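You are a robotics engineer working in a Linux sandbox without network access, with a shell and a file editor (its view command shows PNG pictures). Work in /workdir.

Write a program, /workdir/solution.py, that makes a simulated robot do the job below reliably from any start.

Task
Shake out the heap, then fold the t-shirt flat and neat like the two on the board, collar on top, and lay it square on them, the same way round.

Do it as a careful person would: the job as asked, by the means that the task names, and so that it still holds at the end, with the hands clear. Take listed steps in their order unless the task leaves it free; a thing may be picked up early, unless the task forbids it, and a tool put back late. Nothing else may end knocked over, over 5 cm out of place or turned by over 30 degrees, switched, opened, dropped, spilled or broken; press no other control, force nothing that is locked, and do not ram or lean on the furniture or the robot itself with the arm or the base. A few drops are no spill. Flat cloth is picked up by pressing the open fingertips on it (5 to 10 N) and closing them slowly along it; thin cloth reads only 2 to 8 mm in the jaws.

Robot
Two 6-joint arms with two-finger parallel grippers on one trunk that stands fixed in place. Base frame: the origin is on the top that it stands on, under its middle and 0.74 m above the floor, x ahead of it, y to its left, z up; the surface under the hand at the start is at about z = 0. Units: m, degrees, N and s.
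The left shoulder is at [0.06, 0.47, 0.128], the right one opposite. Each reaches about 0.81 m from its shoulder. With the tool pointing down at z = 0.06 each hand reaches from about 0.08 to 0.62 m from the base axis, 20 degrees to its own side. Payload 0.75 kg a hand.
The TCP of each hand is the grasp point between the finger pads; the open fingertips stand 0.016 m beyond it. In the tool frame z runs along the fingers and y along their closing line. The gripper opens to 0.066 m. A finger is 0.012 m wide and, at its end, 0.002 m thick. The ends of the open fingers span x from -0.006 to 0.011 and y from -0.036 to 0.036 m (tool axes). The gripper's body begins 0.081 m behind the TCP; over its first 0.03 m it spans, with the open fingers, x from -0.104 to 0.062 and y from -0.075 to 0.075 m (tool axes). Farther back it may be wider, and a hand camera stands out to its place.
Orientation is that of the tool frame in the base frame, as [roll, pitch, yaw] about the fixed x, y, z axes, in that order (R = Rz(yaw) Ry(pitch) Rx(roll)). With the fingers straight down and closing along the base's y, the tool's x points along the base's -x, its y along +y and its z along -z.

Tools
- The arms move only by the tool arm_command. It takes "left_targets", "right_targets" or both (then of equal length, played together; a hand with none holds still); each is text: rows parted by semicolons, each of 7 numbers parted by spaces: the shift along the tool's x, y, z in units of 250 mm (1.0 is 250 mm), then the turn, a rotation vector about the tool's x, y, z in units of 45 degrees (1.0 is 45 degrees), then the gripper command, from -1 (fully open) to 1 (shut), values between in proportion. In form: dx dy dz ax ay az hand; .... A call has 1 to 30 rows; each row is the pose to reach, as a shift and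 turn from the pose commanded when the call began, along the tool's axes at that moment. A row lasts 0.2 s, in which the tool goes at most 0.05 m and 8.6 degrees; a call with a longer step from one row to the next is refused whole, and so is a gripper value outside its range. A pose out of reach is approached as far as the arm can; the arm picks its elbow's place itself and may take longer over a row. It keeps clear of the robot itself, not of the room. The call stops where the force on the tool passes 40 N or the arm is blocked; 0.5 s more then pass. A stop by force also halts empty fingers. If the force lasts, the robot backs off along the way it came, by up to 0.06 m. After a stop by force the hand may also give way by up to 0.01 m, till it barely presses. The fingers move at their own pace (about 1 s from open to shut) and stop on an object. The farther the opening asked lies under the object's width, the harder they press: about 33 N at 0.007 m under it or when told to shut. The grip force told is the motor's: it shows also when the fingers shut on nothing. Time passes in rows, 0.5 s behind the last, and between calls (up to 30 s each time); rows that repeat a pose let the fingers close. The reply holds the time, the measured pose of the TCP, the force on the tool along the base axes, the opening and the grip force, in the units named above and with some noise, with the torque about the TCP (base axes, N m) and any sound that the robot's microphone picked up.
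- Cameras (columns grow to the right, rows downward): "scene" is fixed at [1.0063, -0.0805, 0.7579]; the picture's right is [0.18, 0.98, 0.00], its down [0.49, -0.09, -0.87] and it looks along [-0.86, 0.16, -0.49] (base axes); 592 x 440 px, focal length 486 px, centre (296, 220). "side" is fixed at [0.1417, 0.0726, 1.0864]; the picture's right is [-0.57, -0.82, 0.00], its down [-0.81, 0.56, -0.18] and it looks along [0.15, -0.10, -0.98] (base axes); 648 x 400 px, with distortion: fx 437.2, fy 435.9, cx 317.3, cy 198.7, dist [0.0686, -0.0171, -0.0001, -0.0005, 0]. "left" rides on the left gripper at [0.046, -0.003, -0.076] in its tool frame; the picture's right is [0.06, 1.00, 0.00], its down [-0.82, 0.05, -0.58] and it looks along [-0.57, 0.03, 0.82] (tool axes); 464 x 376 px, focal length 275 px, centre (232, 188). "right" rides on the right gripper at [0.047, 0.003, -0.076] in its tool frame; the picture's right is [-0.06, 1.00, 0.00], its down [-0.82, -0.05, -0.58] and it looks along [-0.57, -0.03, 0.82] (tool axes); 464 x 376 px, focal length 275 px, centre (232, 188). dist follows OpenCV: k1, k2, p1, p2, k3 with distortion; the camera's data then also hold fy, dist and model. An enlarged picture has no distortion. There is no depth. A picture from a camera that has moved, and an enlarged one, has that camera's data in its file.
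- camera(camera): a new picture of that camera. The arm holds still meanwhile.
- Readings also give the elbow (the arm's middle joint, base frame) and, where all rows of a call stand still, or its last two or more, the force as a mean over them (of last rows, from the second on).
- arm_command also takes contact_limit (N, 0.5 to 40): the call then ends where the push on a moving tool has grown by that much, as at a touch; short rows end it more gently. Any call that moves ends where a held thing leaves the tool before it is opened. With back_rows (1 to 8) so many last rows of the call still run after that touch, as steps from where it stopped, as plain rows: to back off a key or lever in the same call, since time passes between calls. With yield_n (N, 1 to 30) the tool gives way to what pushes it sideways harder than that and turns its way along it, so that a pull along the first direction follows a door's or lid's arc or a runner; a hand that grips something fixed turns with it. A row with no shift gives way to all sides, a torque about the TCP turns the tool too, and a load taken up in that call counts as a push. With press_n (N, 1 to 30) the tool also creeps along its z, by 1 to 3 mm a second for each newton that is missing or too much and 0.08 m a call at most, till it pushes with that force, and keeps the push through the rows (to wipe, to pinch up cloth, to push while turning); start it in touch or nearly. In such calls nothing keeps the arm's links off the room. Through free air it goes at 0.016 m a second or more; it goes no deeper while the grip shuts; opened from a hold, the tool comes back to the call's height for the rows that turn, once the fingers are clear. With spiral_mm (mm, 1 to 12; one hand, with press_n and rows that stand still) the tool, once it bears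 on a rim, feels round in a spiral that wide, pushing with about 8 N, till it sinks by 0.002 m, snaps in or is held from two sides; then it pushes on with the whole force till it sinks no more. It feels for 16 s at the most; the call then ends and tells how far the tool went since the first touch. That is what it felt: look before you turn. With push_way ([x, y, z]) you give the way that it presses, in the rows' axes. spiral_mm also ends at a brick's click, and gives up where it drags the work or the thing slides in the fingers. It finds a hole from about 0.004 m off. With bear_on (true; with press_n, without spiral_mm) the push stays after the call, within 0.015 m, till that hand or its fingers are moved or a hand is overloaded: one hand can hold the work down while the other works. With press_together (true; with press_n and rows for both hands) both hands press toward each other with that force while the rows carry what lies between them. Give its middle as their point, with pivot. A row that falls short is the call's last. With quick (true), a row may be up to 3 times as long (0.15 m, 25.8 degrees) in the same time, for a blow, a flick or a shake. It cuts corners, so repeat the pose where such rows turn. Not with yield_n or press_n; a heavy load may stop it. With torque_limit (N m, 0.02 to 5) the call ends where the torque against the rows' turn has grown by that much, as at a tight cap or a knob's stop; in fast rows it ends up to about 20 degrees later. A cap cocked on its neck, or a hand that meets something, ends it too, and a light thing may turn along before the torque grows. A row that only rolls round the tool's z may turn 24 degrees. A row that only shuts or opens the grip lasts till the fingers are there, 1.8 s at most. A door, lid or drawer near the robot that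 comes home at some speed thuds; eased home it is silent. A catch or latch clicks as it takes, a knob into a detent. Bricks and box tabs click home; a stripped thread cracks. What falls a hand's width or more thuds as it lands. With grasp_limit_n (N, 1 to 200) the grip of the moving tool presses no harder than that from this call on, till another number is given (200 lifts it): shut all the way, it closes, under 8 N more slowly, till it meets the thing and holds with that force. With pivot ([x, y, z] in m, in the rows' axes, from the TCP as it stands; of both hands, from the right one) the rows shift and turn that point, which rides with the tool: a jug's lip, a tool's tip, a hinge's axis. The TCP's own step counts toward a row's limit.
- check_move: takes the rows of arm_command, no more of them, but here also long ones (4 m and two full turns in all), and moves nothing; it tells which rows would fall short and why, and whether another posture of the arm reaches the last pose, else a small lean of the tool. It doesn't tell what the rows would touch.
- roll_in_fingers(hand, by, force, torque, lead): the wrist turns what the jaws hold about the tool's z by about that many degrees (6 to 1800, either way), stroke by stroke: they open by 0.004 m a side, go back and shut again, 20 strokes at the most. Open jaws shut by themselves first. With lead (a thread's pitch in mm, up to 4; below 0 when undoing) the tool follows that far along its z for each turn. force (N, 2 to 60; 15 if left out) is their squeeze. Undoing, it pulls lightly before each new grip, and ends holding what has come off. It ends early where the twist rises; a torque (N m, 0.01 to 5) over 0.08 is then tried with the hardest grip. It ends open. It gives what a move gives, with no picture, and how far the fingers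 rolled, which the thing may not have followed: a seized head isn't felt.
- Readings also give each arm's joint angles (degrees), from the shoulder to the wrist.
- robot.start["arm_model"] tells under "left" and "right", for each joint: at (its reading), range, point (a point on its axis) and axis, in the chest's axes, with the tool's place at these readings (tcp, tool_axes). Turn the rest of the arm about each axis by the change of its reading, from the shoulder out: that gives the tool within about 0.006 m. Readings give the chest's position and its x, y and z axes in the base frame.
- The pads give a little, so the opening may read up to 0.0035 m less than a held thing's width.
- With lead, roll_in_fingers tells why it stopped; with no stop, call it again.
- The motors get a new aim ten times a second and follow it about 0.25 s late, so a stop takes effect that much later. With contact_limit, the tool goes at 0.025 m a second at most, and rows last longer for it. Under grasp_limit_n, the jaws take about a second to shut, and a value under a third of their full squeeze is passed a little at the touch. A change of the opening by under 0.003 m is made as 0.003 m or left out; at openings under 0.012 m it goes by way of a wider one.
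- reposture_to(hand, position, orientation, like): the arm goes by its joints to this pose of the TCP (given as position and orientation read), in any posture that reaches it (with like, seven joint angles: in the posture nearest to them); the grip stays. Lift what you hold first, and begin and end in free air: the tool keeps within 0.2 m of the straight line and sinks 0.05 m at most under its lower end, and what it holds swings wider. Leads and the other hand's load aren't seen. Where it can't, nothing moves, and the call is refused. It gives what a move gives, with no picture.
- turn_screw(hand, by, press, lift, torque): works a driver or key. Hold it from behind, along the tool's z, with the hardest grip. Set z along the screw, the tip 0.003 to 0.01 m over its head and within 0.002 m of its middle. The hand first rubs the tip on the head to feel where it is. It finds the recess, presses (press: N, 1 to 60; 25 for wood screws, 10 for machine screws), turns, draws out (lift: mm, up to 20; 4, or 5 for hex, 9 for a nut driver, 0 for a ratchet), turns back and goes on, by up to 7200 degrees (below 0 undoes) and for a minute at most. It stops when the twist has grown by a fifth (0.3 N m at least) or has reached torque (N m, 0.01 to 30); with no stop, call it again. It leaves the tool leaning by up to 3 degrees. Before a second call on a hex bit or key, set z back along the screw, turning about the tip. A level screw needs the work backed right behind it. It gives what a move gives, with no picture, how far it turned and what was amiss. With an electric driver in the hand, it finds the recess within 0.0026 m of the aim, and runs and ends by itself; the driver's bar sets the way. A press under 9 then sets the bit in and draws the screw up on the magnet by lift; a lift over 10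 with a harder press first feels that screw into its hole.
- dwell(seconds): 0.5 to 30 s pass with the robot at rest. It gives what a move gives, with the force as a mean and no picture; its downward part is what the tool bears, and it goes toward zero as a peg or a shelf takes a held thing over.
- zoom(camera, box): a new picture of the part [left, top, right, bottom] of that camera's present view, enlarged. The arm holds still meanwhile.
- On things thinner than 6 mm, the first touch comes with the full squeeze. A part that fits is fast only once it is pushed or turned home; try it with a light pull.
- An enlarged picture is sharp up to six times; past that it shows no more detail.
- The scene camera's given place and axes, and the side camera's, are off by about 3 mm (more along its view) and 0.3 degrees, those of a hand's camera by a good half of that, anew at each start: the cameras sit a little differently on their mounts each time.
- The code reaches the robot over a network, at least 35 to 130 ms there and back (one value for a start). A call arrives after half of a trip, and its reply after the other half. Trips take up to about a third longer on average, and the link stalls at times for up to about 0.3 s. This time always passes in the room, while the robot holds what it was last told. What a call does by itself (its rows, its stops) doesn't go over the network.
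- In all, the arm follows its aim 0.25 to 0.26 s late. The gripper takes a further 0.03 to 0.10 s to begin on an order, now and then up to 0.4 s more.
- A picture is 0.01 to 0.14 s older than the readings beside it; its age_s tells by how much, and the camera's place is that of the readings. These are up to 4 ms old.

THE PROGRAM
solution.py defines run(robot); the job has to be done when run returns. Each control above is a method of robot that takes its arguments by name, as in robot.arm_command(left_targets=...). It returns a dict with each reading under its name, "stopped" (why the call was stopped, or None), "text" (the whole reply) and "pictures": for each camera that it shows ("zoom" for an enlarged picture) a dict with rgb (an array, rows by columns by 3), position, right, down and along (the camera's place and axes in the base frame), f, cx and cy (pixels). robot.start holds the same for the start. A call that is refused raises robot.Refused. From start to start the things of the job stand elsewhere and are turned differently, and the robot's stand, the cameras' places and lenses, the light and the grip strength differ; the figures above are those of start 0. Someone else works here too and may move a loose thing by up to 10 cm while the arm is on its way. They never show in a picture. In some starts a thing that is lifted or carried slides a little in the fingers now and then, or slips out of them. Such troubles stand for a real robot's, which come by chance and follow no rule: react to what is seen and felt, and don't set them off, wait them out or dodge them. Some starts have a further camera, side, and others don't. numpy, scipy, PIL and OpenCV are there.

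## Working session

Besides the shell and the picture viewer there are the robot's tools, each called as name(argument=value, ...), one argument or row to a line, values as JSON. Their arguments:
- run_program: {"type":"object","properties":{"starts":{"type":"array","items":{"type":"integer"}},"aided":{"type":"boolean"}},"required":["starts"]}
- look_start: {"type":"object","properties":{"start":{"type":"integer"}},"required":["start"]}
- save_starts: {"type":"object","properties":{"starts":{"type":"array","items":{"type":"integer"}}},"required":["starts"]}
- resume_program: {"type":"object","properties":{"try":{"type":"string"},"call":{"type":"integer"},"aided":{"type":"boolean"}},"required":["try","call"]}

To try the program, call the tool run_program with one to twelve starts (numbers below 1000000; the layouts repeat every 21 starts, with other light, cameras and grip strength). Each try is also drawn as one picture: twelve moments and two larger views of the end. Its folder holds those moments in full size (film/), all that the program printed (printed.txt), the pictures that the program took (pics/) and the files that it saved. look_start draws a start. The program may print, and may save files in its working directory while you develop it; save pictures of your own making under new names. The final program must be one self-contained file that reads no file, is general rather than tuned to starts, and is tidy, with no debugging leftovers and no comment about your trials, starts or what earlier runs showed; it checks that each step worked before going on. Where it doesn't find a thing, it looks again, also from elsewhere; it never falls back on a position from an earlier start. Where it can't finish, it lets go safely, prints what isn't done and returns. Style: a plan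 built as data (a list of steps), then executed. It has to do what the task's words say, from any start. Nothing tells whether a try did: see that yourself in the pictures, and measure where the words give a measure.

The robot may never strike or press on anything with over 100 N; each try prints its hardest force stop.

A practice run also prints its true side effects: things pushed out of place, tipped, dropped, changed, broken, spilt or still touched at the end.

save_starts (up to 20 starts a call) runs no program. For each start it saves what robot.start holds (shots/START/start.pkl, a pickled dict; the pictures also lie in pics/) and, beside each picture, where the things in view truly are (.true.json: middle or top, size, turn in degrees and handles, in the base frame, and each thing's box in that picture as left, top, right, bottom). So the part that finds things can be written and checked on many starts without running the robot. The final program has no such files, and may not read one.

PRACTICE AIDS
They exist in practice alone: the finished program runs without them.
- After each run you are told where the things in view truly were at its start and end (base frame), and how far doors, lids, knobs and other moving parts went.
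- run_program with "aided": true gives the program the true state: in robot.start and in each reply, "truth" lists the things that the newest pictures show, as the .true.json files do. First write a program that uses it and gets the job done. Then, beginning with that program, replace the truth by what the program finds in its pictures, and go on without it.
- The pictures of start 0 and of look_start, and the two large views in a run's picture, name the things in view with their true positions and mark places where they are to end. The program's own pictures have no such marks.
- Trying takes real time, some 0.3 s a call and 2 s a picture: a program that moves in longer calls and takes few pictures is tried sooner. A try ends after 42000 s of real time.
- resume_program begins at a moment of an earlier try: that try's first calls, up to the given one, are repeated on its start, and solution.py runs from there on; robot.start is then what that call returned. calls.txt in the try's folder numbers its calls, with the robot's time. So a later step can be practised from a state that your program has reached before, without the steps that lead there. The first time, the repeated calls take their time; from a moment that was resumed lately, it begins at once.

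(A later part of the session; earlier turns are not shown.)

View /workdir/tmp/o.png

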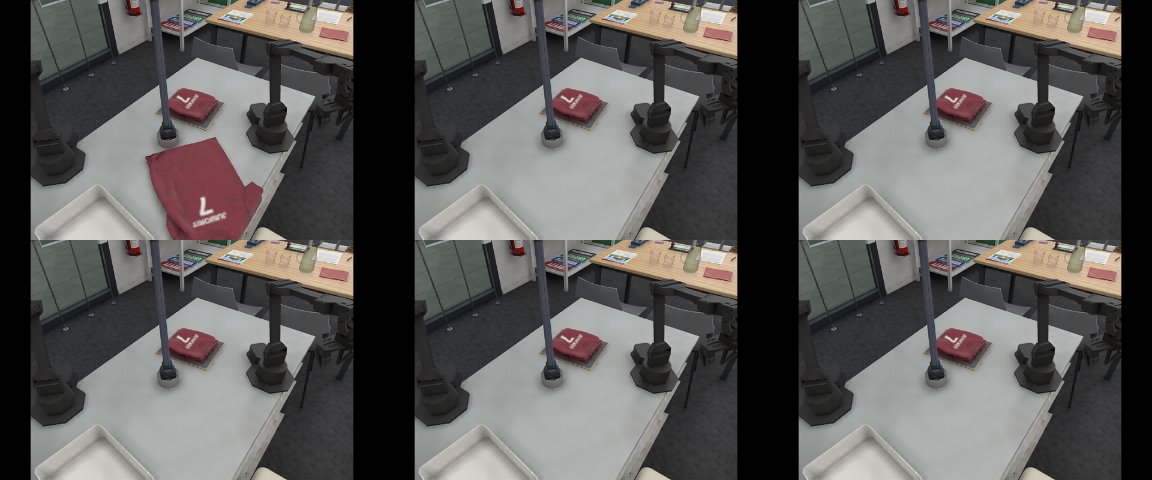

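```bash
cd /workdir; for s in 85 86 89 93 94 96 97 99 100 101 102 103; do echo -n "$s: "; grep -E '^== |Could not' runs/023_start$s/log.txt | sed -E 's/^== ([a-z]+) ?([a-z]*)[a-z ]* t=([0-9]+).*/\1_\2:\3/; s/.*Could not [a-z ]+: /!/' | tr '\n' ' ' | cut -c1-520; echo; done; for s in 86 102; do echo "== $s"; awk '/== put the board/{f=1} f' runs/023_start$s/log.txt | grep -E 'STROKE|PILE|RIM|FAIL|Could' | cut -c1-150; done
```

```text
85: look_the:0 make_room:1 shake_out:1 spread_the:35 fold_the:127 check_the:146 test_:149 shake_out:270 shake_out:270 shake_out:270 shake_out:270 shake_out:270 shake_out:270 shake_out:270 shake_out:270 shake_out:270 shake_out:270 shake_out:270 shake_out:270 shake_out:270 shake_out:270 shake_out:270 shake_out:270 shake_out:270 shake_out:270 shake_out:270 shake_out:270 

86: look_the:0 make_room:1 shake_out:1 spread_the:32 fold_the:98 check_the:118 test_:122 fetch_the:262 fold_the:348 check_the:392 put_the:398 

89: look_the:0 make_room:1 shake_out:1 shake_out:8 spread_the:43 fold_the:155 check_the:175 test_:178 fetch_the:178 fold_the:259 check_the:300 put_the:306 

93: look_the:0 make_room:1 shake_out:1 spread_the:35 fold_the:222 check_the:242 test_:245 fetch_the:365 fold_the:430 make_room:430 shake_out:488 

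94: look_the:0 make_room:1 shake_out:1 spread_the:37 fold_the:95 spread_the:95 fold_the:141 check_the:161 test_:164 fetch_the:164 fold_the:229 check_the:274 put_the:280 

96: look_the:0 make_room:1 shake_out:1 shake_out:9 spread_the:48 fold_the:111 check_the:131 test_:135 fetch_the:135 fold_the:189 check_the:239 put_the:245 

97: look_the:0 make_room:1 shake_out:1 spread_the:39 shake_out:84 spread_the:94 fold_the:218 check_the:238 test_:242 shake_out:378 shake_out:378 shake_out:378 shake_out:378 shake_out:378 shake_out:378 shake_out:378 shake_out:378 shake_out:378 shake_out:378 shake_out:378 shake_out:378 shake_out:378 shake_out:378 shake_out:378 shake_out:378 shake_out:378 shake_out:378 shake_out:378 

99: look_the:0 make_room:1 shake_out:1 spread_the:32 fold_the:107 check_the:128 test_:131 fetch_the:244 fold_the:334 check_the:376 put_the:382 

100: look_the:0 make_room:1 shake_out:1 spread_the:38 fold_the:103 check_the:124 test_:127 fetch_the:273 fold_the:352 make_room:352 shake_out:415 spread_the:444 fold_the:493 check_the:509 test_:513 fetch_the:513 

101: look_the:0 make_room:1 shake_out:1 spread_the:36 shake_out:101 spread_the:111 fold_the:221 check_the:236 test_:240 fetch_the:370 fold_the:454 make_room:454 shake_out:512 

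102: look_the:0 make_room:1 shake_out:1 spread_the:36 shake_out:190 spread_the:226 fold_the:286 check_the:306 test_:310 fetch_the:310 fold_the:384 check_the:427 put_the:433 

103: look_the:0 make_room:1 shake_out:1 spread_the:35 shake_out:139 spread_the:150 fold_the:295 check_the:315 test_:318 fetch_the:318 fold_the:380 check_the:424 put_the:429 

== 86
  STROKE (-0.04,0.13) 165x7 -> [-0.074, 0.181] 8.4
  RIM n=215 shift=[-0.013, -0.015] tip=[0.009, 0.03] z=0.055 f=[0.02, 0.182],0.0 f=[0.017, 0.185],0.0 s=[-0.003, 0.184],2.0
  RIM n=219 shift=[-0.011, -0.019] tip=[-0.001, 0.005] z=0.010 f=[0.009, 0.181],1.0 f=[0.006, 0.185],1.0 s=[-0.003, 0.184],2.0
  PILE n=224 [-0.102, 0.172] 12.9
  STROKE (0.09,0.13) 0x3 -> [-0.062, 0.173] 17.0
  RIM n=228 shift=[-0.009, 0.007] tip=[0.003, 0.003] z=0.051 f=[-0.094, 0.181],10.0 f=[-0.096, 0.185],9.0 s=[-0.103, 0.182],10.0
  RIM n=232 shift=[-0.006, 0.004] tip=[-0.003, 0.004] z=0.008 f=[-0.094, 0.181],10.0 f=[-0.096, 0.184],9.0 s=[-0.104, 0.181],9.0
  PILE n=237 [-0.068, 0.168] 17.1
  STROKE (-0.00,0.13) 150x12 -> [-0.235, 0.159] 30.7
  RIM n=240 shift=[-0.003, 0.012] tip=[0.0, 0.01] z=0.054 f=[-0.061, 0.177],15.0 f=[-0.063, 0.18],14.0 s=[-0.07, 0.176],14.0
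  RIM n=244 shift=[-0.005, 0.008] tip=[0.004, 0.006] z=0.008 f=[-0.063, 0.176],15.0 f=[-0.065, 0.179],14.0 s=[-0.071, 0.176],14.0
  PILE n=248 [-0.253, 0.152] 28.4
  STROKE (-0.09,0.13) 195x5 -> [-0.295, 0.094] 32.4
  RIM n=251 shift=[-0.003, 0.02] tip=[-0.0, -0.01] z=0.056 f=[-0.242, 0.164],30.0 f=[-0.245, 0.166],29.0 s=[-0.25, 0.162],30.0
  RIM n=255 shift=[-0.002, 0.01] tip=[-0.002, 0.006] z=0.005 f=[-0.252, 0.159],30.0 f=[-0.249, 0.157],31.0 s=[-0.256, 0.155],31.0
  PILE n=259 [-0.287, 0.09] 31.9
  STROKE (0.09,0.13) 30x4 -> [-0.262, 0.121] 40.5
  RIM n=262 shift=[-0.019, 0.015] tip=[0.022, 0.003] z=0.053 f=[-0.292, 0.099],35.0 f=[-0.295, 0.101],34.0 s=[-0.299, 0.096],35.0
  RIM n=266 shift=[-0.021, 0.008] tip=[0.003, 0.003] z=0.005 f=[-0.293, 0.098],35.0 f=[-0.296, 0.1],34.0 s=[-0.3, 0.095],35.0
  PILE n=270 [-0.263, 0.118] 40.1
  STROKE (0.09,0.13) 15x4 -> [-0.229, 0.15] 47.3
  RIM n=273 shift=[-0.018, 0.019] tip=[0.012, 0.005] z=0.046 f=[-0.265, 0.125],45.0 f=[-0.269, 0.127],44.0 s=[-0.272, 0.122],44.0
  RIM n=277 shift=[-0.017, 0.011] tip=[0.0, 0.006] z=0.006 f=[-0.267, 0.124],44.0 f=[-0.271, 0.126],43.0 s=[-0.274, 0.12],44.0
  PILE n=281 [-0.267, 0.12] 40.3
  STROKE (0.04,0.13) 15x4 -> [-0.231, 0.16] 45.5
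  RIM n=284 shift=[-0.013, 0.015] tip=[0.013, 0.005] z=0.049 f=[-0.267, 0.124],44.0 f=[-0.27, 0.126],43.0 s=[-0.273, 0.121],44.0
  RIM n=288 shift=[-0.011, 0.008] tip=[-0.001, 0.003] z=0.006 f=[-0.269, 0.122],44.0 f=[-0.273, 0.124],43.0 s=[-0.276, 0.119],44.0
  PILE n=292 [-0.232, 0.148] 46.1
== 102
  STROKE (-0.00,0.13) 165x5 -> [-0.051, 0.202] -0.6
  RIM n=253 shift=[-0.005, 0.004] tip=[0.004, 0.009] z=0.054 f=[0.023, 0.186],-3.0 f=[0.02, 0.19],-3.0 s=[0.023, 0.188],-2.0
  RIM n=257 shift=[-0.001, 0.004] tip=[-0.004, -0.001] z=0.015 f=[0.023, 0.186],-3.0 f=[0.02, 0.19],-3.0 s=[0.023, 0.188],-2.0
  PILE n=262 [-0.061, 0.184] -0.9
  STROKE (-0.00,0.13) 180x2 -> [-0.091, 0.184] -0.9
  RIM n=266 shift=[-0.002, 0.018] tip=[-0.001, -0.009] z=0.054 f=[-0.045, 0.194],1.0 f=[-0.049, 0.198],1.0 s=[-0.045, 0.196],2.0
  RIM n=270 shift=[-0.002, 0.016] tip=[-0.001, -0.0] z=0.015 f=[-0.049, 0.194],1.0 f=[-0.052, 0.198],0.0 s=[-0.049, 0.196],2.0
  PILE n=275 [-0.094, 0.182] -1.6
  STROKE (-0.04,0.13) 165x13 -> [-0.269, 0.174] 15.2
  RIM n=279 shift=[-0.025, 0.015] tip=[0.022, -0.013] z=0.057 f=[-0.078, 0.192],1.0 f=[-0.081, 0.196],0.0 s=[-0.078, 0.194],2.0
  RIM n=283 shift=[-0.026, 0.014] tip=[0.002, 0.0] z=0.013 f=[-0.079, 0.192],1.0 f=[-0.082, 0.196],0.0 s=[-0.078, 0.194],2.0
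  PILE n=288 [-0.272, 0.173] 11.9
  STROKE (-0.09,0.13) 150x5 -> [-0.322, 0.171] 22.6
  RIM n=292 shift=[-0.03, 0.016] tip=[0.029, -0.008] z=0.056 f=[-0.262, 0.187],17.0 f=[-0.263, 0.191],16.0 s=[-0.257, 0.19],17.0
  RIM n=296 shift=[-0.029, 0.012] tip=[-0.0, 0.001] z=0.014 f=[-0.264, 0.189],16.0 s=[-0.258, 0.188],18.0 f=[-0.263, 0.185],18.0
  PILE n=301 [-0.323, 0.177] 22.5
  STROKE (0.09,0.13) 30x8 -> [-0.268, 0.234] 39.7
  RIM n=305 shift=[-0.019, 0.021] tip=[0.016, -0.017] z=0.056 f=[-0.312, 0.187],28.0 f=[-0.313, 0.19],26.0 s=[-0.308, 0.191],28.0
  RIM n=308 shift=[-0.024, 0.037] tip=[0.004, -0.017] z=0.026 f=[-0.314, 0.187],28.0 s=[-0.309, 0.191],28.0 f=[-0.315, 0.19],27.0
  PILE n=312 [-0.324, 0.177] 22.6
  STROKE (0.04,0.13) 30x6 -> [-0.273, 0.228] 33.0
  RIM n=315 shift=[-0.021, 0.029] tip=[0.012, -0.009] z=0.045 f=[-0.315, 0.187],28.0 f=[-0.315, 0.19],27.0 s=[-0.309, 0.191],28.0
  RIM n=319 shift=[-0.019, 0.028] tip=[-0.001, -0.001] z=0.015 s=[-0.31, 0.191],28.0 f=[-0.315, 0.187],28.0 f=[-0.316, 0.19],26.0
  PILE n=323 [-0.267, 0.238] 27.4
```

```bash
cd /workdir; python - <<'E'
import re
for s in (86,89,94,96,102,103,100):
    t=w=0; out=[]; prev=None
    for l in open(f'runs/023_start{s}/log.txt'):
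        m=re.match(r'\[\d+ t=([\d.]+) w=(\d+)',l)
        if m: t,w=float(m[1]),int(m[2])
        if l.startswith('== '):
            if prev and t-prev[1]>4: out.append(f'{prev[0]}:{t-prev[1]:.0f}s/{(w-prev[2])/60:.0f}m')
            prev=(l.split()[1],t,w)
    out.append(f'{prev[0]}:{t-prev[1]:.0f}s/{(w-prev[2])/60:.0f}m')
    print(s,' '.join(out),'| total',t,round(w/60))
E
grep -E -A6 'fold the shirt across t=95' runs/023_start94/log.txt | cut -c1-200 | head -20; grep -E 'Could' runs/023_start*/printed.txt | sed 's/runs.023_start//; s/.printed.txt//' | sort | uniq -c | cut -c1-150; cat src/d_shape.py | sed -n 1,200p | grep -n "def \|^class " ; cat dev/build.py
```

```text
86 shake:31s/22m spread:66s/45m fold:20s/10m test:140s/83m fetch:86s/5m fold:44s/13m check:6s/0m put:114s/22m | total 511.9 200
89 shake:7s/0m shake:35s/22m spread:112s/62m fold:19s/14m fetch:80s/5m fold:42s/26m check:5s/0m put:58s/15m | total 363.4 148
94 shake:36s/25m spread:59s/37m spread:46s/19m fold:20s/14m fetch:65s/4m fold:45s/24m check:6s/0m put:58s/11m | total 338.2 136
96 shake:8s/1m shake:39s/25m spread:63s/39m fold:21s/11m fetch:54s/3m fold:50s/26m check:6s/0m put:45s/11m | total 290.9 116
102 shake:35s/24m spread:153s/85m shake:37s/22m spread:60s/21m fold:20s/7m fetch:75s/4m fold:43s/15m check:6s/0m put:103s/17m | total 536.0 197
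103 shake:34s/22m spread:104s/55m shake:10s/4m spread:146s/71m fold:20s/8m fetch:62s/3m fold:44s/15m check:5s/0m put:57s/10m | total 486.1 190
100 shake:37s/27m spread:65s/39m fold:20s/10m test:146s/86m fetch:79s/4m make:63s/3m shake:29s/8m spread:49s/15m fold:16s/3m fetch:37s/2m | total 549.4 200
== fold the shirt across t=95 n=54
[55 t=95.4 w=3758 cpu=0.25] camera find_shirt/look/sight camera=side
[56 t=95.4 w=3759 cpu=0.05] camera find_shirt/look/sight camera=scene
     TRUTH {"own_corners": [[0.224, 0.339, 0.024], [0.034, 0.301, 0.002], [0.066, 0.001, 0.001], [0.373, 0.057, 0.01]], "neck": [0.243, -0.036, 0.002], "top_z": 0.038, "lies_open": 0.7}
  SHIRT n=56 o=[0.188, 0.163] a=-72.0 up=True shown=1.16 lack=0.09 cov=0.88 stray=0.00 open=True
  BORDERS n=56 axis=1 [[-0.201, -0.181], [0.216, 0.206]]
  BORDERS n=56 axis=0 [[-0.152, -0.148, -0.144], [0.166, 0.168, 0.169]]
      1 100:t=352 n=180 Could not fold the sides under on the pile: there is no way to take hold of the shirt.
      1 101:t=101 n=49 Could not spread the shirt: the shirt hangs from a hand.
      1 101:t=454 n=250 Could not fold the sides under on the pile: there is no way to take hold of the shirt.
      1 102:t=190 n=96 Could not spread the shirt: a move was stopped: stopped in row 5 (left hand): the held thing left the tool; the commanded pose 
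      1 103:t=139 n=78 Could not spread the shirt: a move was stopped: stopped in row 14 (right hand): the held thing left the tool; the commanded pos
      1 85:t=270 n=142 Could not test: the shirt is not seen.
      1 85:t=270 n=145 Could not shake out the heap: the shirt is not seen.
      1 85:t=270 n=148 Could not shake out the heap: the shirt is not seen.
      1 85:t=270 n=151 Could not shake out the heap: the shirt is not seen.
      1 85:t=270 n=154 Could not shake out the heap: the shirt is not seen.
      1 85:t=270 n=157 Could not shake out the heap: the shirt is not seen.
      1 85:t=270 n=160 Could not shake out the heap: the shirt is not seen.
      1 85:t=270 n=163 Could not shake out the heap: the shirt is not seen.
      1 85:t=270 n=166 Could not shake out the heap: the shirt is not seen.
      1 85:t=270 n=169 Could not shake out the heap: the shirt is not seen.
      1 85:t=270 n=172 Could not shake out the heap: the shirt is not seen.
      1 85:t=270 n=175 Could not shake out the heap: the shirt is not seen.
      1 85:t=270 n=178 Could not shake out the heap: the shirt is not seen.
      1 85:t=270 n=181 Could not shake out the heap: the shirt is not seen.
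      1 85:t=270 n=184 Could not shake out the heap: the shirt is not seen.
      1 85:t=270 n=187 Could not shake out the heap: the shirt is not seen.
      1 85:t=270 n=190 Could not shake out the heap: the shirt is not seen.
      1 85:t=270 n=193 Could not shake out the heap: the shirt is not seen.
      1 85:t=270 n=196 Could not shake out the heap: the shirt is not seen.
      1 85:t=270 n=199 Could not shake out the heap: the shirt is not seen.
      1 85:t=270 n=202 Could not shake out the heap: the shirt is not seen.
      1 89:t=8 n=9 Could not shake out the heap: a pinch caught no cloth.
      1 93:t=430 n=240 Could not fold the sides under on the pile: there is no way to take hold of the shirt.
      1 94:t=95 n=56 Could not fold the shirt across: there is no way to take hold of the shirt.
      1 96:t=9 n=9 Could not shake out the heap: a pinch caught no cloth.
      1 97:t=378 n=179 Could not test: the shirt is not seen.
      1 97:t=378 n=182 Could not shake out the heap: the shirt is not seen.
      1 97:t=378 n=185 Could not shake out the heap: the shirt is not seen.
      1 97:t=378 n=188 Could not shake out the heap: the shirt is not seen.
      1 97:t=378 n=191 Could not shake out the heap: the shirt is not seen.
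      1 97:t=378 n=194 Could not shake out the heap: the shirt is not seen.
      1 97:t=378 n=197 Could not shake out the heap: the shirt is not seen.
      1 97:t=378 n=200 Could not shake out the heap: the shirt is not seen.
      1 97:t=378 n=203 Could not shake out the heap: the shirt is not seen.
      1 97:t=378 n=206 Could not shake out the heap: the shirt is not seen.
      1 97:t=378 n=209 Could not shake out the heap: the shirt is not seen.
      1 97:t=378 n=212 Could not shake out the heap: the shirt is not seen.
      1 97:t=378 n=215 Could not shake out the heap: the shirt is not seen.
      1 97:t=378 n=218 Could not shake out the heap: the shirt is not seen.
      1 97:t=378 n=221 Could not shake out the heap: the shirt is not seen.
      1 97:t=378 n=224 Could not shake out the heap: the shirt is not seen.
      1 97:t=378 n=227 Could not shake out the heap: the shirt is not seen.
      1 97:t=378 n=230 Could not shake out the heap: the shirt is not seen.
      1 97:t=378 n=233 Could not shake out the heap: the shirt is not seen.
      1 97:t=378 n=236 Could not shake out the heap: the shirt is not seen.
      1 97:t=84 n=41 Could not spread the shirt: a move was stopped: stopped in row 3 (left hand): the held thing left the tool; the commanded pose is
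1:def inside(polygon, points):
14:class Tip:
18:    def __init__(self, grip, inward, boldness=0.0, edges=((0, 0), (0, 0))):
25:def span_hem(view, a, b):
32:def straight_start(line):
40:def tips(view):
57:class Shirt(Frame):
61:    def __init__(self, view, near, unseen):
65:        def rate(place):
68:        def fitted(frame):
72:        def merit(fit):
93:    def is_open(self):
96:    def side_grips(self, side, inboard):
105:def borders(view, frame, axis, lines):
112:def lettering(marks, about):
114:    def line(angle):
"""python dev/build.py final | dev CAP=.. SOFT=.. [start:K=V,K=V ...]"""
import sys,os,pickle
src='\n\n\n'.join(open('/workdir/src/'+f).read().strip('\n') for f in sorted(os.listdir('/workdir/src')) if f.endswith('.py'))+'\n'
if sys.argv[1]!='final':
    o=dict(CAP=150,SOFT=(),SNAP=True,TRUE=False); V={}
    for a in sys.argv[2:]:
        if a.split(':')[0].isdigit():
            n,v=a.split(':',1); c=pickle.load(open(f'/workdir/shots/{n}/start.pkl','rb'))['pictures']['scene']['position']
            V[round(float(c[0]),3),round(float(c[1]),3)]=eval(f'dict({v})')
        else: k,v=a.split('=',1); o[k]=eval(v)
    if 'TAIL' in o: src+=open('/workdir/dev/'+o['TAIL']).read()
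    src+=open('/workdir/dev/shim.py').read()+''.join(f'{k} = {v!r}\n' for k,v in o.items())+f'VARIANTS = {V!r}\n'
open('/workdir/solution.py','w').write(src); compile(src,'solution.py','exec'); print(len(src.splitlines()),'lines')
```

```bash
cd /workdir; ls runs/023_start89 runs/023_start89/pics | head -24; sed -n 1,6p runs/023_start89/calls.txt | cut -c1-250; grep -E "PIECE|POCKET|SITES" runs/023_start{86,89,93,94,96,99,100,101,102,103}/log.txt | sed 's/runs.023_start//; s/.log.txt//' | cut -c1-200; cat tmp/reh.py
```

```text
runs/023_start89:
calls.txt
film
film.png
log.txt
my002_side.json
my002_side.png
my003_scene.json
my003_scene.png
my004_side.json
my004_side.png
my005_scene.json
my005_scene.png
my007_side.json
my007_side.png
my008_scene.json
my008_scene.png
my010_scene.json
my010_scene.png
my012_side.json
my012_side.png
my013_scene.json
my013_scene.png
my015_side.json
1 1.2 s arm_command
2 1.3 s camera
3 1.4 s camera
4 2.5 s camera
5 2.6 s camera
6 5.2 s arm_command
86:  SITES [0.078, 0.0] 25 [0.273, 0.07] -48 [0.228, 0.11] -13
86:  PIECE [0.212, 0.109] -14.4 length=0.243
86:  PIECE [0.244, 0.154] -20.9 length=0.237
86:  PIECE [0.244, 0.153] -20.9 length=0.237
89:  SITES [0.06, 0.05] 21 [0.215, 0.13] -55 [0.23, 0.18] -20
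89:  PIECE [0.215, 0.183] -17.8 length=0.249
89:  PIECE [0.215, 0.184] -18.2 length=0.250
93:  SITES [0.06, 0.038] 22 [0.225, 0.123] -49 [0.23, 0.168] -20
93:  PIECE [0.206, 0.158] -20.3 length=0.241
93:  PIECE [0.223, -0.019] 19.7 length=0.229
93:  PIECE [0.223, -0.019] 19.8 length=0.229
94:  SITES [0.06, 0.05] 22 [0.215, 0.13] -55 [0.225, 0.18] -17
94:  PIECE [0.201, 0.178] -16.5 length=0.246
94:  PIECE [0.201, 0.177] -16.4 length=0.245
96:  SITES [0.05, 0.055] 22 [0.205, 0.145] -55 [0.21, 0.19] -20
96:  PIECE [0.191, 0.202] -21.2 length=0.251
96:  PIECE [0.19, 0.201] -21.0 length=0.251
99:  SITES [0.083, 0.045] 15 [0.278, 0.03] -62 [0.233, 0.09] -14
99:  PIECE [0.209, 0.081] -14.2 length=0.247
99:  PIECE [0.228, 0.081] -15.6 length=0.229
99:  PIECE [0.228, 0.081] -15.6 length=0.229
100:  SITES [0.063, 0.035] 22 [0.233, 0.105] -52 [0.238, 0.16] -20
100:  PIECE [0.231, 0.181] -19.2 length=0.241
100:  PIECE [0.231, 0.002] -5.0 length=0.231
100:  PIECE [0.232, 0.003] -5.0 length=0.230
100:  PIECE [0.23, 0.166] -19.6 length=0.245
101:  SITES [0.06, 0.05] 21 [0.22, 0.13] -55 [0.225, 0.18] -20
101:  PIECE [0.209, 0.181] -21.3 length=0.242
101:  PIECE [0.218, 0.067] -24.5 length=0.220
101:  PIECE [0.218, 0.067] -24.5 length=0.220
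102:  SITES [0.065, 0.07] 18 [0.2, 0.13] -65 [0.23, 0.19] -23
102:  PIECE [0.219, 0.199] -19.0 length=0.240
102:  PIECE [0.219, 0.2] -18.9 length=0.240
103:  SITES [0.055, 0.055] 21 [0.215, 0.135] -55 [0.235, 0.175] -27
103:  PIECE [0.218, 0.182] -26.2 length=0.247
103:  PIECE [0.219, 0.182] -26.5 length=0.246
"""rehearse all motions of fold stage without cloth"""
import sys,pickle,time,traceback,os; os.environ['OPENBLAS_NUM_THREADS']='1'; sys.path[:0]=['/workdir/sim']
from h import build
import numpy as np
PILES=[(-.30,.14,29),(-.215,.145,53),(-.22,.17,58),(-.24,.16,37),(-.34,.15,41),(-.27,.21,50),(-.27,.16,28),(-.33,.2,38),(-.27,.086,50),(-.3,.17,56),(-.3,.2,20),(-.3,.16,24),(-.28,.235,25),(-.29,.07,57),(-.24,.157,53),(-.2,.1,50),(-.27,.22,73),(-.34,.19,55),(-.255,.23,48),(-.33,.17,48),(-.31,.22,18)]
MODE=os.environ.get('MODE','cloth board'); NOISE=float(os.environ.get('NOISE',1))
class Rob:
    def __init__(s,n): s.start=pickle.load(open(f"/workdir/shots/{n}/start.pkl",'rb'))
    def camera(s,camera): return s.start
def one(n):
    G=build(eval(os.environ.get('OVER','{}'))); out=[]; globals().update({k:G[k] for k in('Frame','HANDS','Trouble')})
    job=G['Job'](Rob(n)); A=job.arms; job.hands.park=lambda *a:0; job.survey(); del job.hands.park; S=job.sites; worst=[9,'']; room0=A.room; rows_n=[0]
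    def send(rows,options):
        allr={h:rows.get(h,np.tile(A.aim[h],(len(next(iter(rows.values()))),1))) for h in HANDS}; rows_n[0]+=len(allr['left'])+1.5
        for nm,g in [(h,G['clearance'](h,rows[h],A.room)) for h in rows]+[('gap',G['gap_between'](allr))]:
            if g.min()<worst[0]: p=allr.get(nm,allr['left'])[g.argmin()]; worst[:]=g.min(),f"{nm[0]}:{[f.name for f in traceback.extract_stack()[-4:-2]]}{p[:3].round(2)}{p[3:6].round().astype(int)}".replace("'",'')
        for h,p in rows.items(): A.aim[h]=p[-1].copy()
        return True
    A.send=send; A.measured=lambda h:A.aim[h]; A.holds=lambda h:A.aim[h][6]==0; job.eyes.has_moved=lambda *a:False; job.eyes.look=lambda *a:type('V',(),{'cloth':0})
    job.view=None; ch=job.hands.cheapest; why=['']
    def ch2(o):
        try: return ch(o)
        except Trouble:
            why[0]=' '.join(f"{h[0]}{p[0,:3].round(2)} {G['clearance'](h,p,A.room).max()*1000:.0f}/{G['clearance'](h,p,[]).max()*1000:.0f} r{abs(p[:,5]).min():.0f}" for h,(p,c) in o.items()); raise
    job.hands.cheapest=ch2
    rg=np.random.RandomState(n); x,y,a=PILES[n%21]; B=job.board; strokes=[0]
    def locate(e,m=0): job.eyes.note_pile(Frame(e.origin+rg.normal(0,.005,2)*NOISE,e.angle+rg.normal(0,2)*NOISE)); strokes[0]+=1; job.hands.park()
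    B.locate=locate; B.rim_place=lambda h,z:job.eyes.pile.place(h); B.find=lambda:job.eyes.note_pile(Frame((x,y),a)); job.inspect=lambda:0
    class Sh(Frame):
        def __init__(s,f,up=True):
            super().__init__(f.origin+rg.normal(0,.008,2)*NOISE,f.angle+rg.normal(0,3)*NOISE); s.face_up=up
            s.marks=s.place([(u,t) for u in np.arange(-.06,.061,.004) for t in (.115,.121,.127)]+[(u,t) for u in (-.01,0,.01) for t in np.arange(.033,.1,.004)])
        def side_grips(s,side,inboard): return s.place((G['SIDE_GRIPS']+[(0,0),(-inboard,.3*inboard)])*(side,1))
    G['borders']=lambda v,f,axis,l:np.array([[-.168]*len(l),[.168]*len(l)] if axis==0 else [[-.24]*len(l),[.21]*len(l)])
    G['span_hem']=lambda *a:True
    def stage(name,fn):
        worst[:]=9,''; rows_n[0]=0; strokes[0]=0
        try: fn(); job.hands.park(); out.append(f'{name} {worst[0]*1000:.0f}'+(worst[1] if worst[0]<0 else '')+(f' x{strokes[0]}' if strokes[0] else ''))
        except Trouble as e:
            w='/'.join([f.name for f in traceback.extract_tb(e.__traceback__)][2:5]); out.append(f'FAIL {name} {str(e)[-9:]} {w} {why[0]}'); A.aim.update({h:G['PARK'][h].copy() for h in HANDS})
    f=job.berth; hem=Frame(job.runway.place((0,.226)),job.runway.angle)
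    def side(f,up):
        job.shirt=Sh(f,up); ok=[]
        for sd,ib in [(a,b) for a in (-1,1) for b in (0,.04,.08)]:
            try: job.laid=[]; ok.append(job.by_side(sd,ib))
            except Trouble: pass
        if not ok: raise Trouble('no side')
        c,poses,how=min(ok,key=lambda p:p[0]); out.append(f'{len(ok)}{how[0][0]}{how[2]:.3f}'); job.hands.pinch(poses,None); job.lay(*how)
    def hemlay():
        F=S.landing(.42); T=G['Tip']; e=((.2,0),(0,.2)); tips=[T(F.place((s,.28)),-F.axes[1],.5,e) for s in(-.15,.15)]
        c,poses,how=job.by_corners(tips,0); job.hands.pinch(poses,None); job.lay(*how)
    def mid(f):
        job.laid=['hem']; job.view=type('V',(),{'marks':np.ones(700)}); job.shirt=Sh(f); job.find_shirt=lambda:0; job.fold_across()
    job.hands.park()
    if 'lays' in MODE:
        stage('H',hemlay); stage('Hup',lambda:side(hem,True)); stage('Hdn',lambda:side(hem,False)); stage('Bup',lambda:side(f,True)); stage('Bdn',lambda:side(f,False)); stage('HX',lambda:mid(hem))
    job.length=.24; job.measure_piece=lambda:0; job.piece=job.pocket
    if 'cloth' in MODE: stage('X',lambda:mid(f))
    job.view=type('V',(),{'cloth':G['painted'](job.pocket.place([(-.168,0),(.168,0),(.168,.08),(.212,.055),(.265,.155),(.05,.24),(-.265,.155)]))})
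    if 'board' in MODE: stage('fetch',job.fetch)
    else: B.home=Frame((x,y),a); job.eyes.note_pile(Frame(G['BAY'].origin+rg.uniform(-.014,.014,2)*NOISE,G['BAY'].angle+rg.uniform(-8,8)*NOISE))
    if 'cloth' in MODE: stage('Z',lambda:(job.fold_sides(),A.move(*job.hands.release(['left']),G['leg']({'left':G['LOOKOUT']},.5,swing=True)),out.append(str((A.aim['left']-G['LOOKOUT']).round()[3:6]))))
    if 'board' in MODE: B.top=.075; stage('back',job.put_back); out.append(f'{(job.eyes.pile.origin-B.home.origin).round(3)} {job.eyes.pile.angle-B.home.angle:.0f}')
    return f'{n} '+' | '.join(out)
if __name__=='__main__':
    from multiprocessing import Pool
    with Pool(2) as p: print('\n'.join(p.map(one,[int(a) for a in sys.argv[1:]] or range(21),1)))
```

```bash
cd /workdir; sed -n 1,60p src/b_arms.py; cat dev/ed.py
```

```text
# Poses. A pose is the place of the fingertips, three angles and the opening of the jaws. The tilt leans
# the fingers away from their shoulder, the lean sideways, and the roll turns the hand about them.
X, Y, Z, TILT, LEAN, ROLL, OPENING = range(7)


def pose(place, tilt=0, lean=0, roll=0, opening=0):
    return np.array([*place, tilt, lean, roll, opening], float)


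def changed(old, xy=None, z=None, tilt=None, lean=None, roll=None, opening=None):
    new = old.copy()
    for part, value in zip((np.s_[:2], Z, TILT, LEAN, ROLL, OPENING), (xy, z, tilt, lean, roll, opening)):
        if value is not None:
            new[..., part] = value
    return new


def other(hand):
    return HANDS[hand == 'left']


def azimuth(hand, place):
    return bearing(np.asarray(place)[..., :2] - SHOULDER[hand][:2])


def tool_axes(hand, poses):
    angles = np.column_stack([azimuth(hand, poses), 180 - poses[:, TILT], poses[:, LEAN]])
    roll = Rotation.from_euler('z', poses[:, ROLL, None], degrees=True)
    return (Rotation.from_euler('ZYX', angles, degrees=True) * roll).as_matrix()


def poses_from(hand, tip, axes, opening):
    """The poses with the fingertips at one place and the given stack of tool axes."""
    own = Rotation.from_euler('z', -azimuth(hand, tip), degrees=True) * Rotation.from_matrix(axes)
    return np.array([pose(tip, wrap(180 - a), b, c, opening) for a, b, c in own.as_euler('YXZ', degrees=True)])


def skeleton(hand, poses):
    """Tool axes, wrist and elbow for each pose, and whether the joints allow it."""
    axes = tool_axes(hand, poses)
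    wrist = poses[:, :3] - (HAND + FINGERTIP) * axes[:, :, 2]
    arm = wrist - SHOULDER[hand]
    span = np.linalg.norm(arm, axis=1)
    out = np.linalg.norm(arm[:, :2], axis=1)
    upper = np.arctan2(out, arm[:, 2]) - np.arccos(np.clip((UPPER_ARM ** 2 + span ** 2 - FOREARM ** 2) / (2 * UPPER_ARM * span), -1, 1))
    elbow = SHOULDER[hand] + UPPER_ARM * raised(unit(arm[:, :2]) * np.sin(upper)[:, None], np.cos(upper))
    forearm, hinge = unit(wrist - elbow), unit(np.cross((0, 0, 1), arm))
    along, under, aside = ((way * axes[:, :, 2]).sum(1) for way in (forearm, np.cross(hinge, forearm), hinge))
    bend, twist = np.degrees([np.arccos(along.clip(-1, 1)), abs(np.arctan2(aside, under))])
    ahead = (arm[:, :2] * heading(azimuth(hand, poses))).sum(1)
    allowed = (span < 0.598) & (ahead > 0.08) & (abs(np.degrees(upper) + 5) < 82) & (bend > 9) & (bend < 121)
    return axes, wrist, elbow, allowed & (twist < 70) & (abs(poses[:, ROLL]) + twist < 165)


def balls(hand, poses):
    """The hand and its arm as balls: their centres for each pose, and their radii."""
    axes, wrist, elbow, _ = skeleton(hand, poses)
    centres = poses[:, None, :3] + np.einsum('nij,kj->nki', axes, HAND_BALLS[:, :3])
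    links = [a + (b - a) * share for a, b in ((wrist, elbow), (elbow, SHOULDER[hand])) for share in np.arange(1, 7) / 6]
    return np.concatenate([centres, np.stack(links, 1)], 1), np.r_[HAND_BALLS[:, 3], [0.033] * len(links)]
def sub(f,a,b):
    s=open('/workdir/src/'+f).read(); assert s.count(a)==1,(f,a,s.count(a)); open('/workdir/src/'+f,'w').write(s.replace(a,b))
def cut(f,a,b,new):
    s=open('/workdir/src/'+f).read(); i=s.index(a); j=s.index(b,i) if b else len(s); open('/workdir/src/'+f,'w').write(s[:i]+new+s[j:])
A,B,C,D,E,F,G='a_base.py b_arms.py c_eyes.py d_shape.py e_hands.py f_board.py g_job.py'.split()
```

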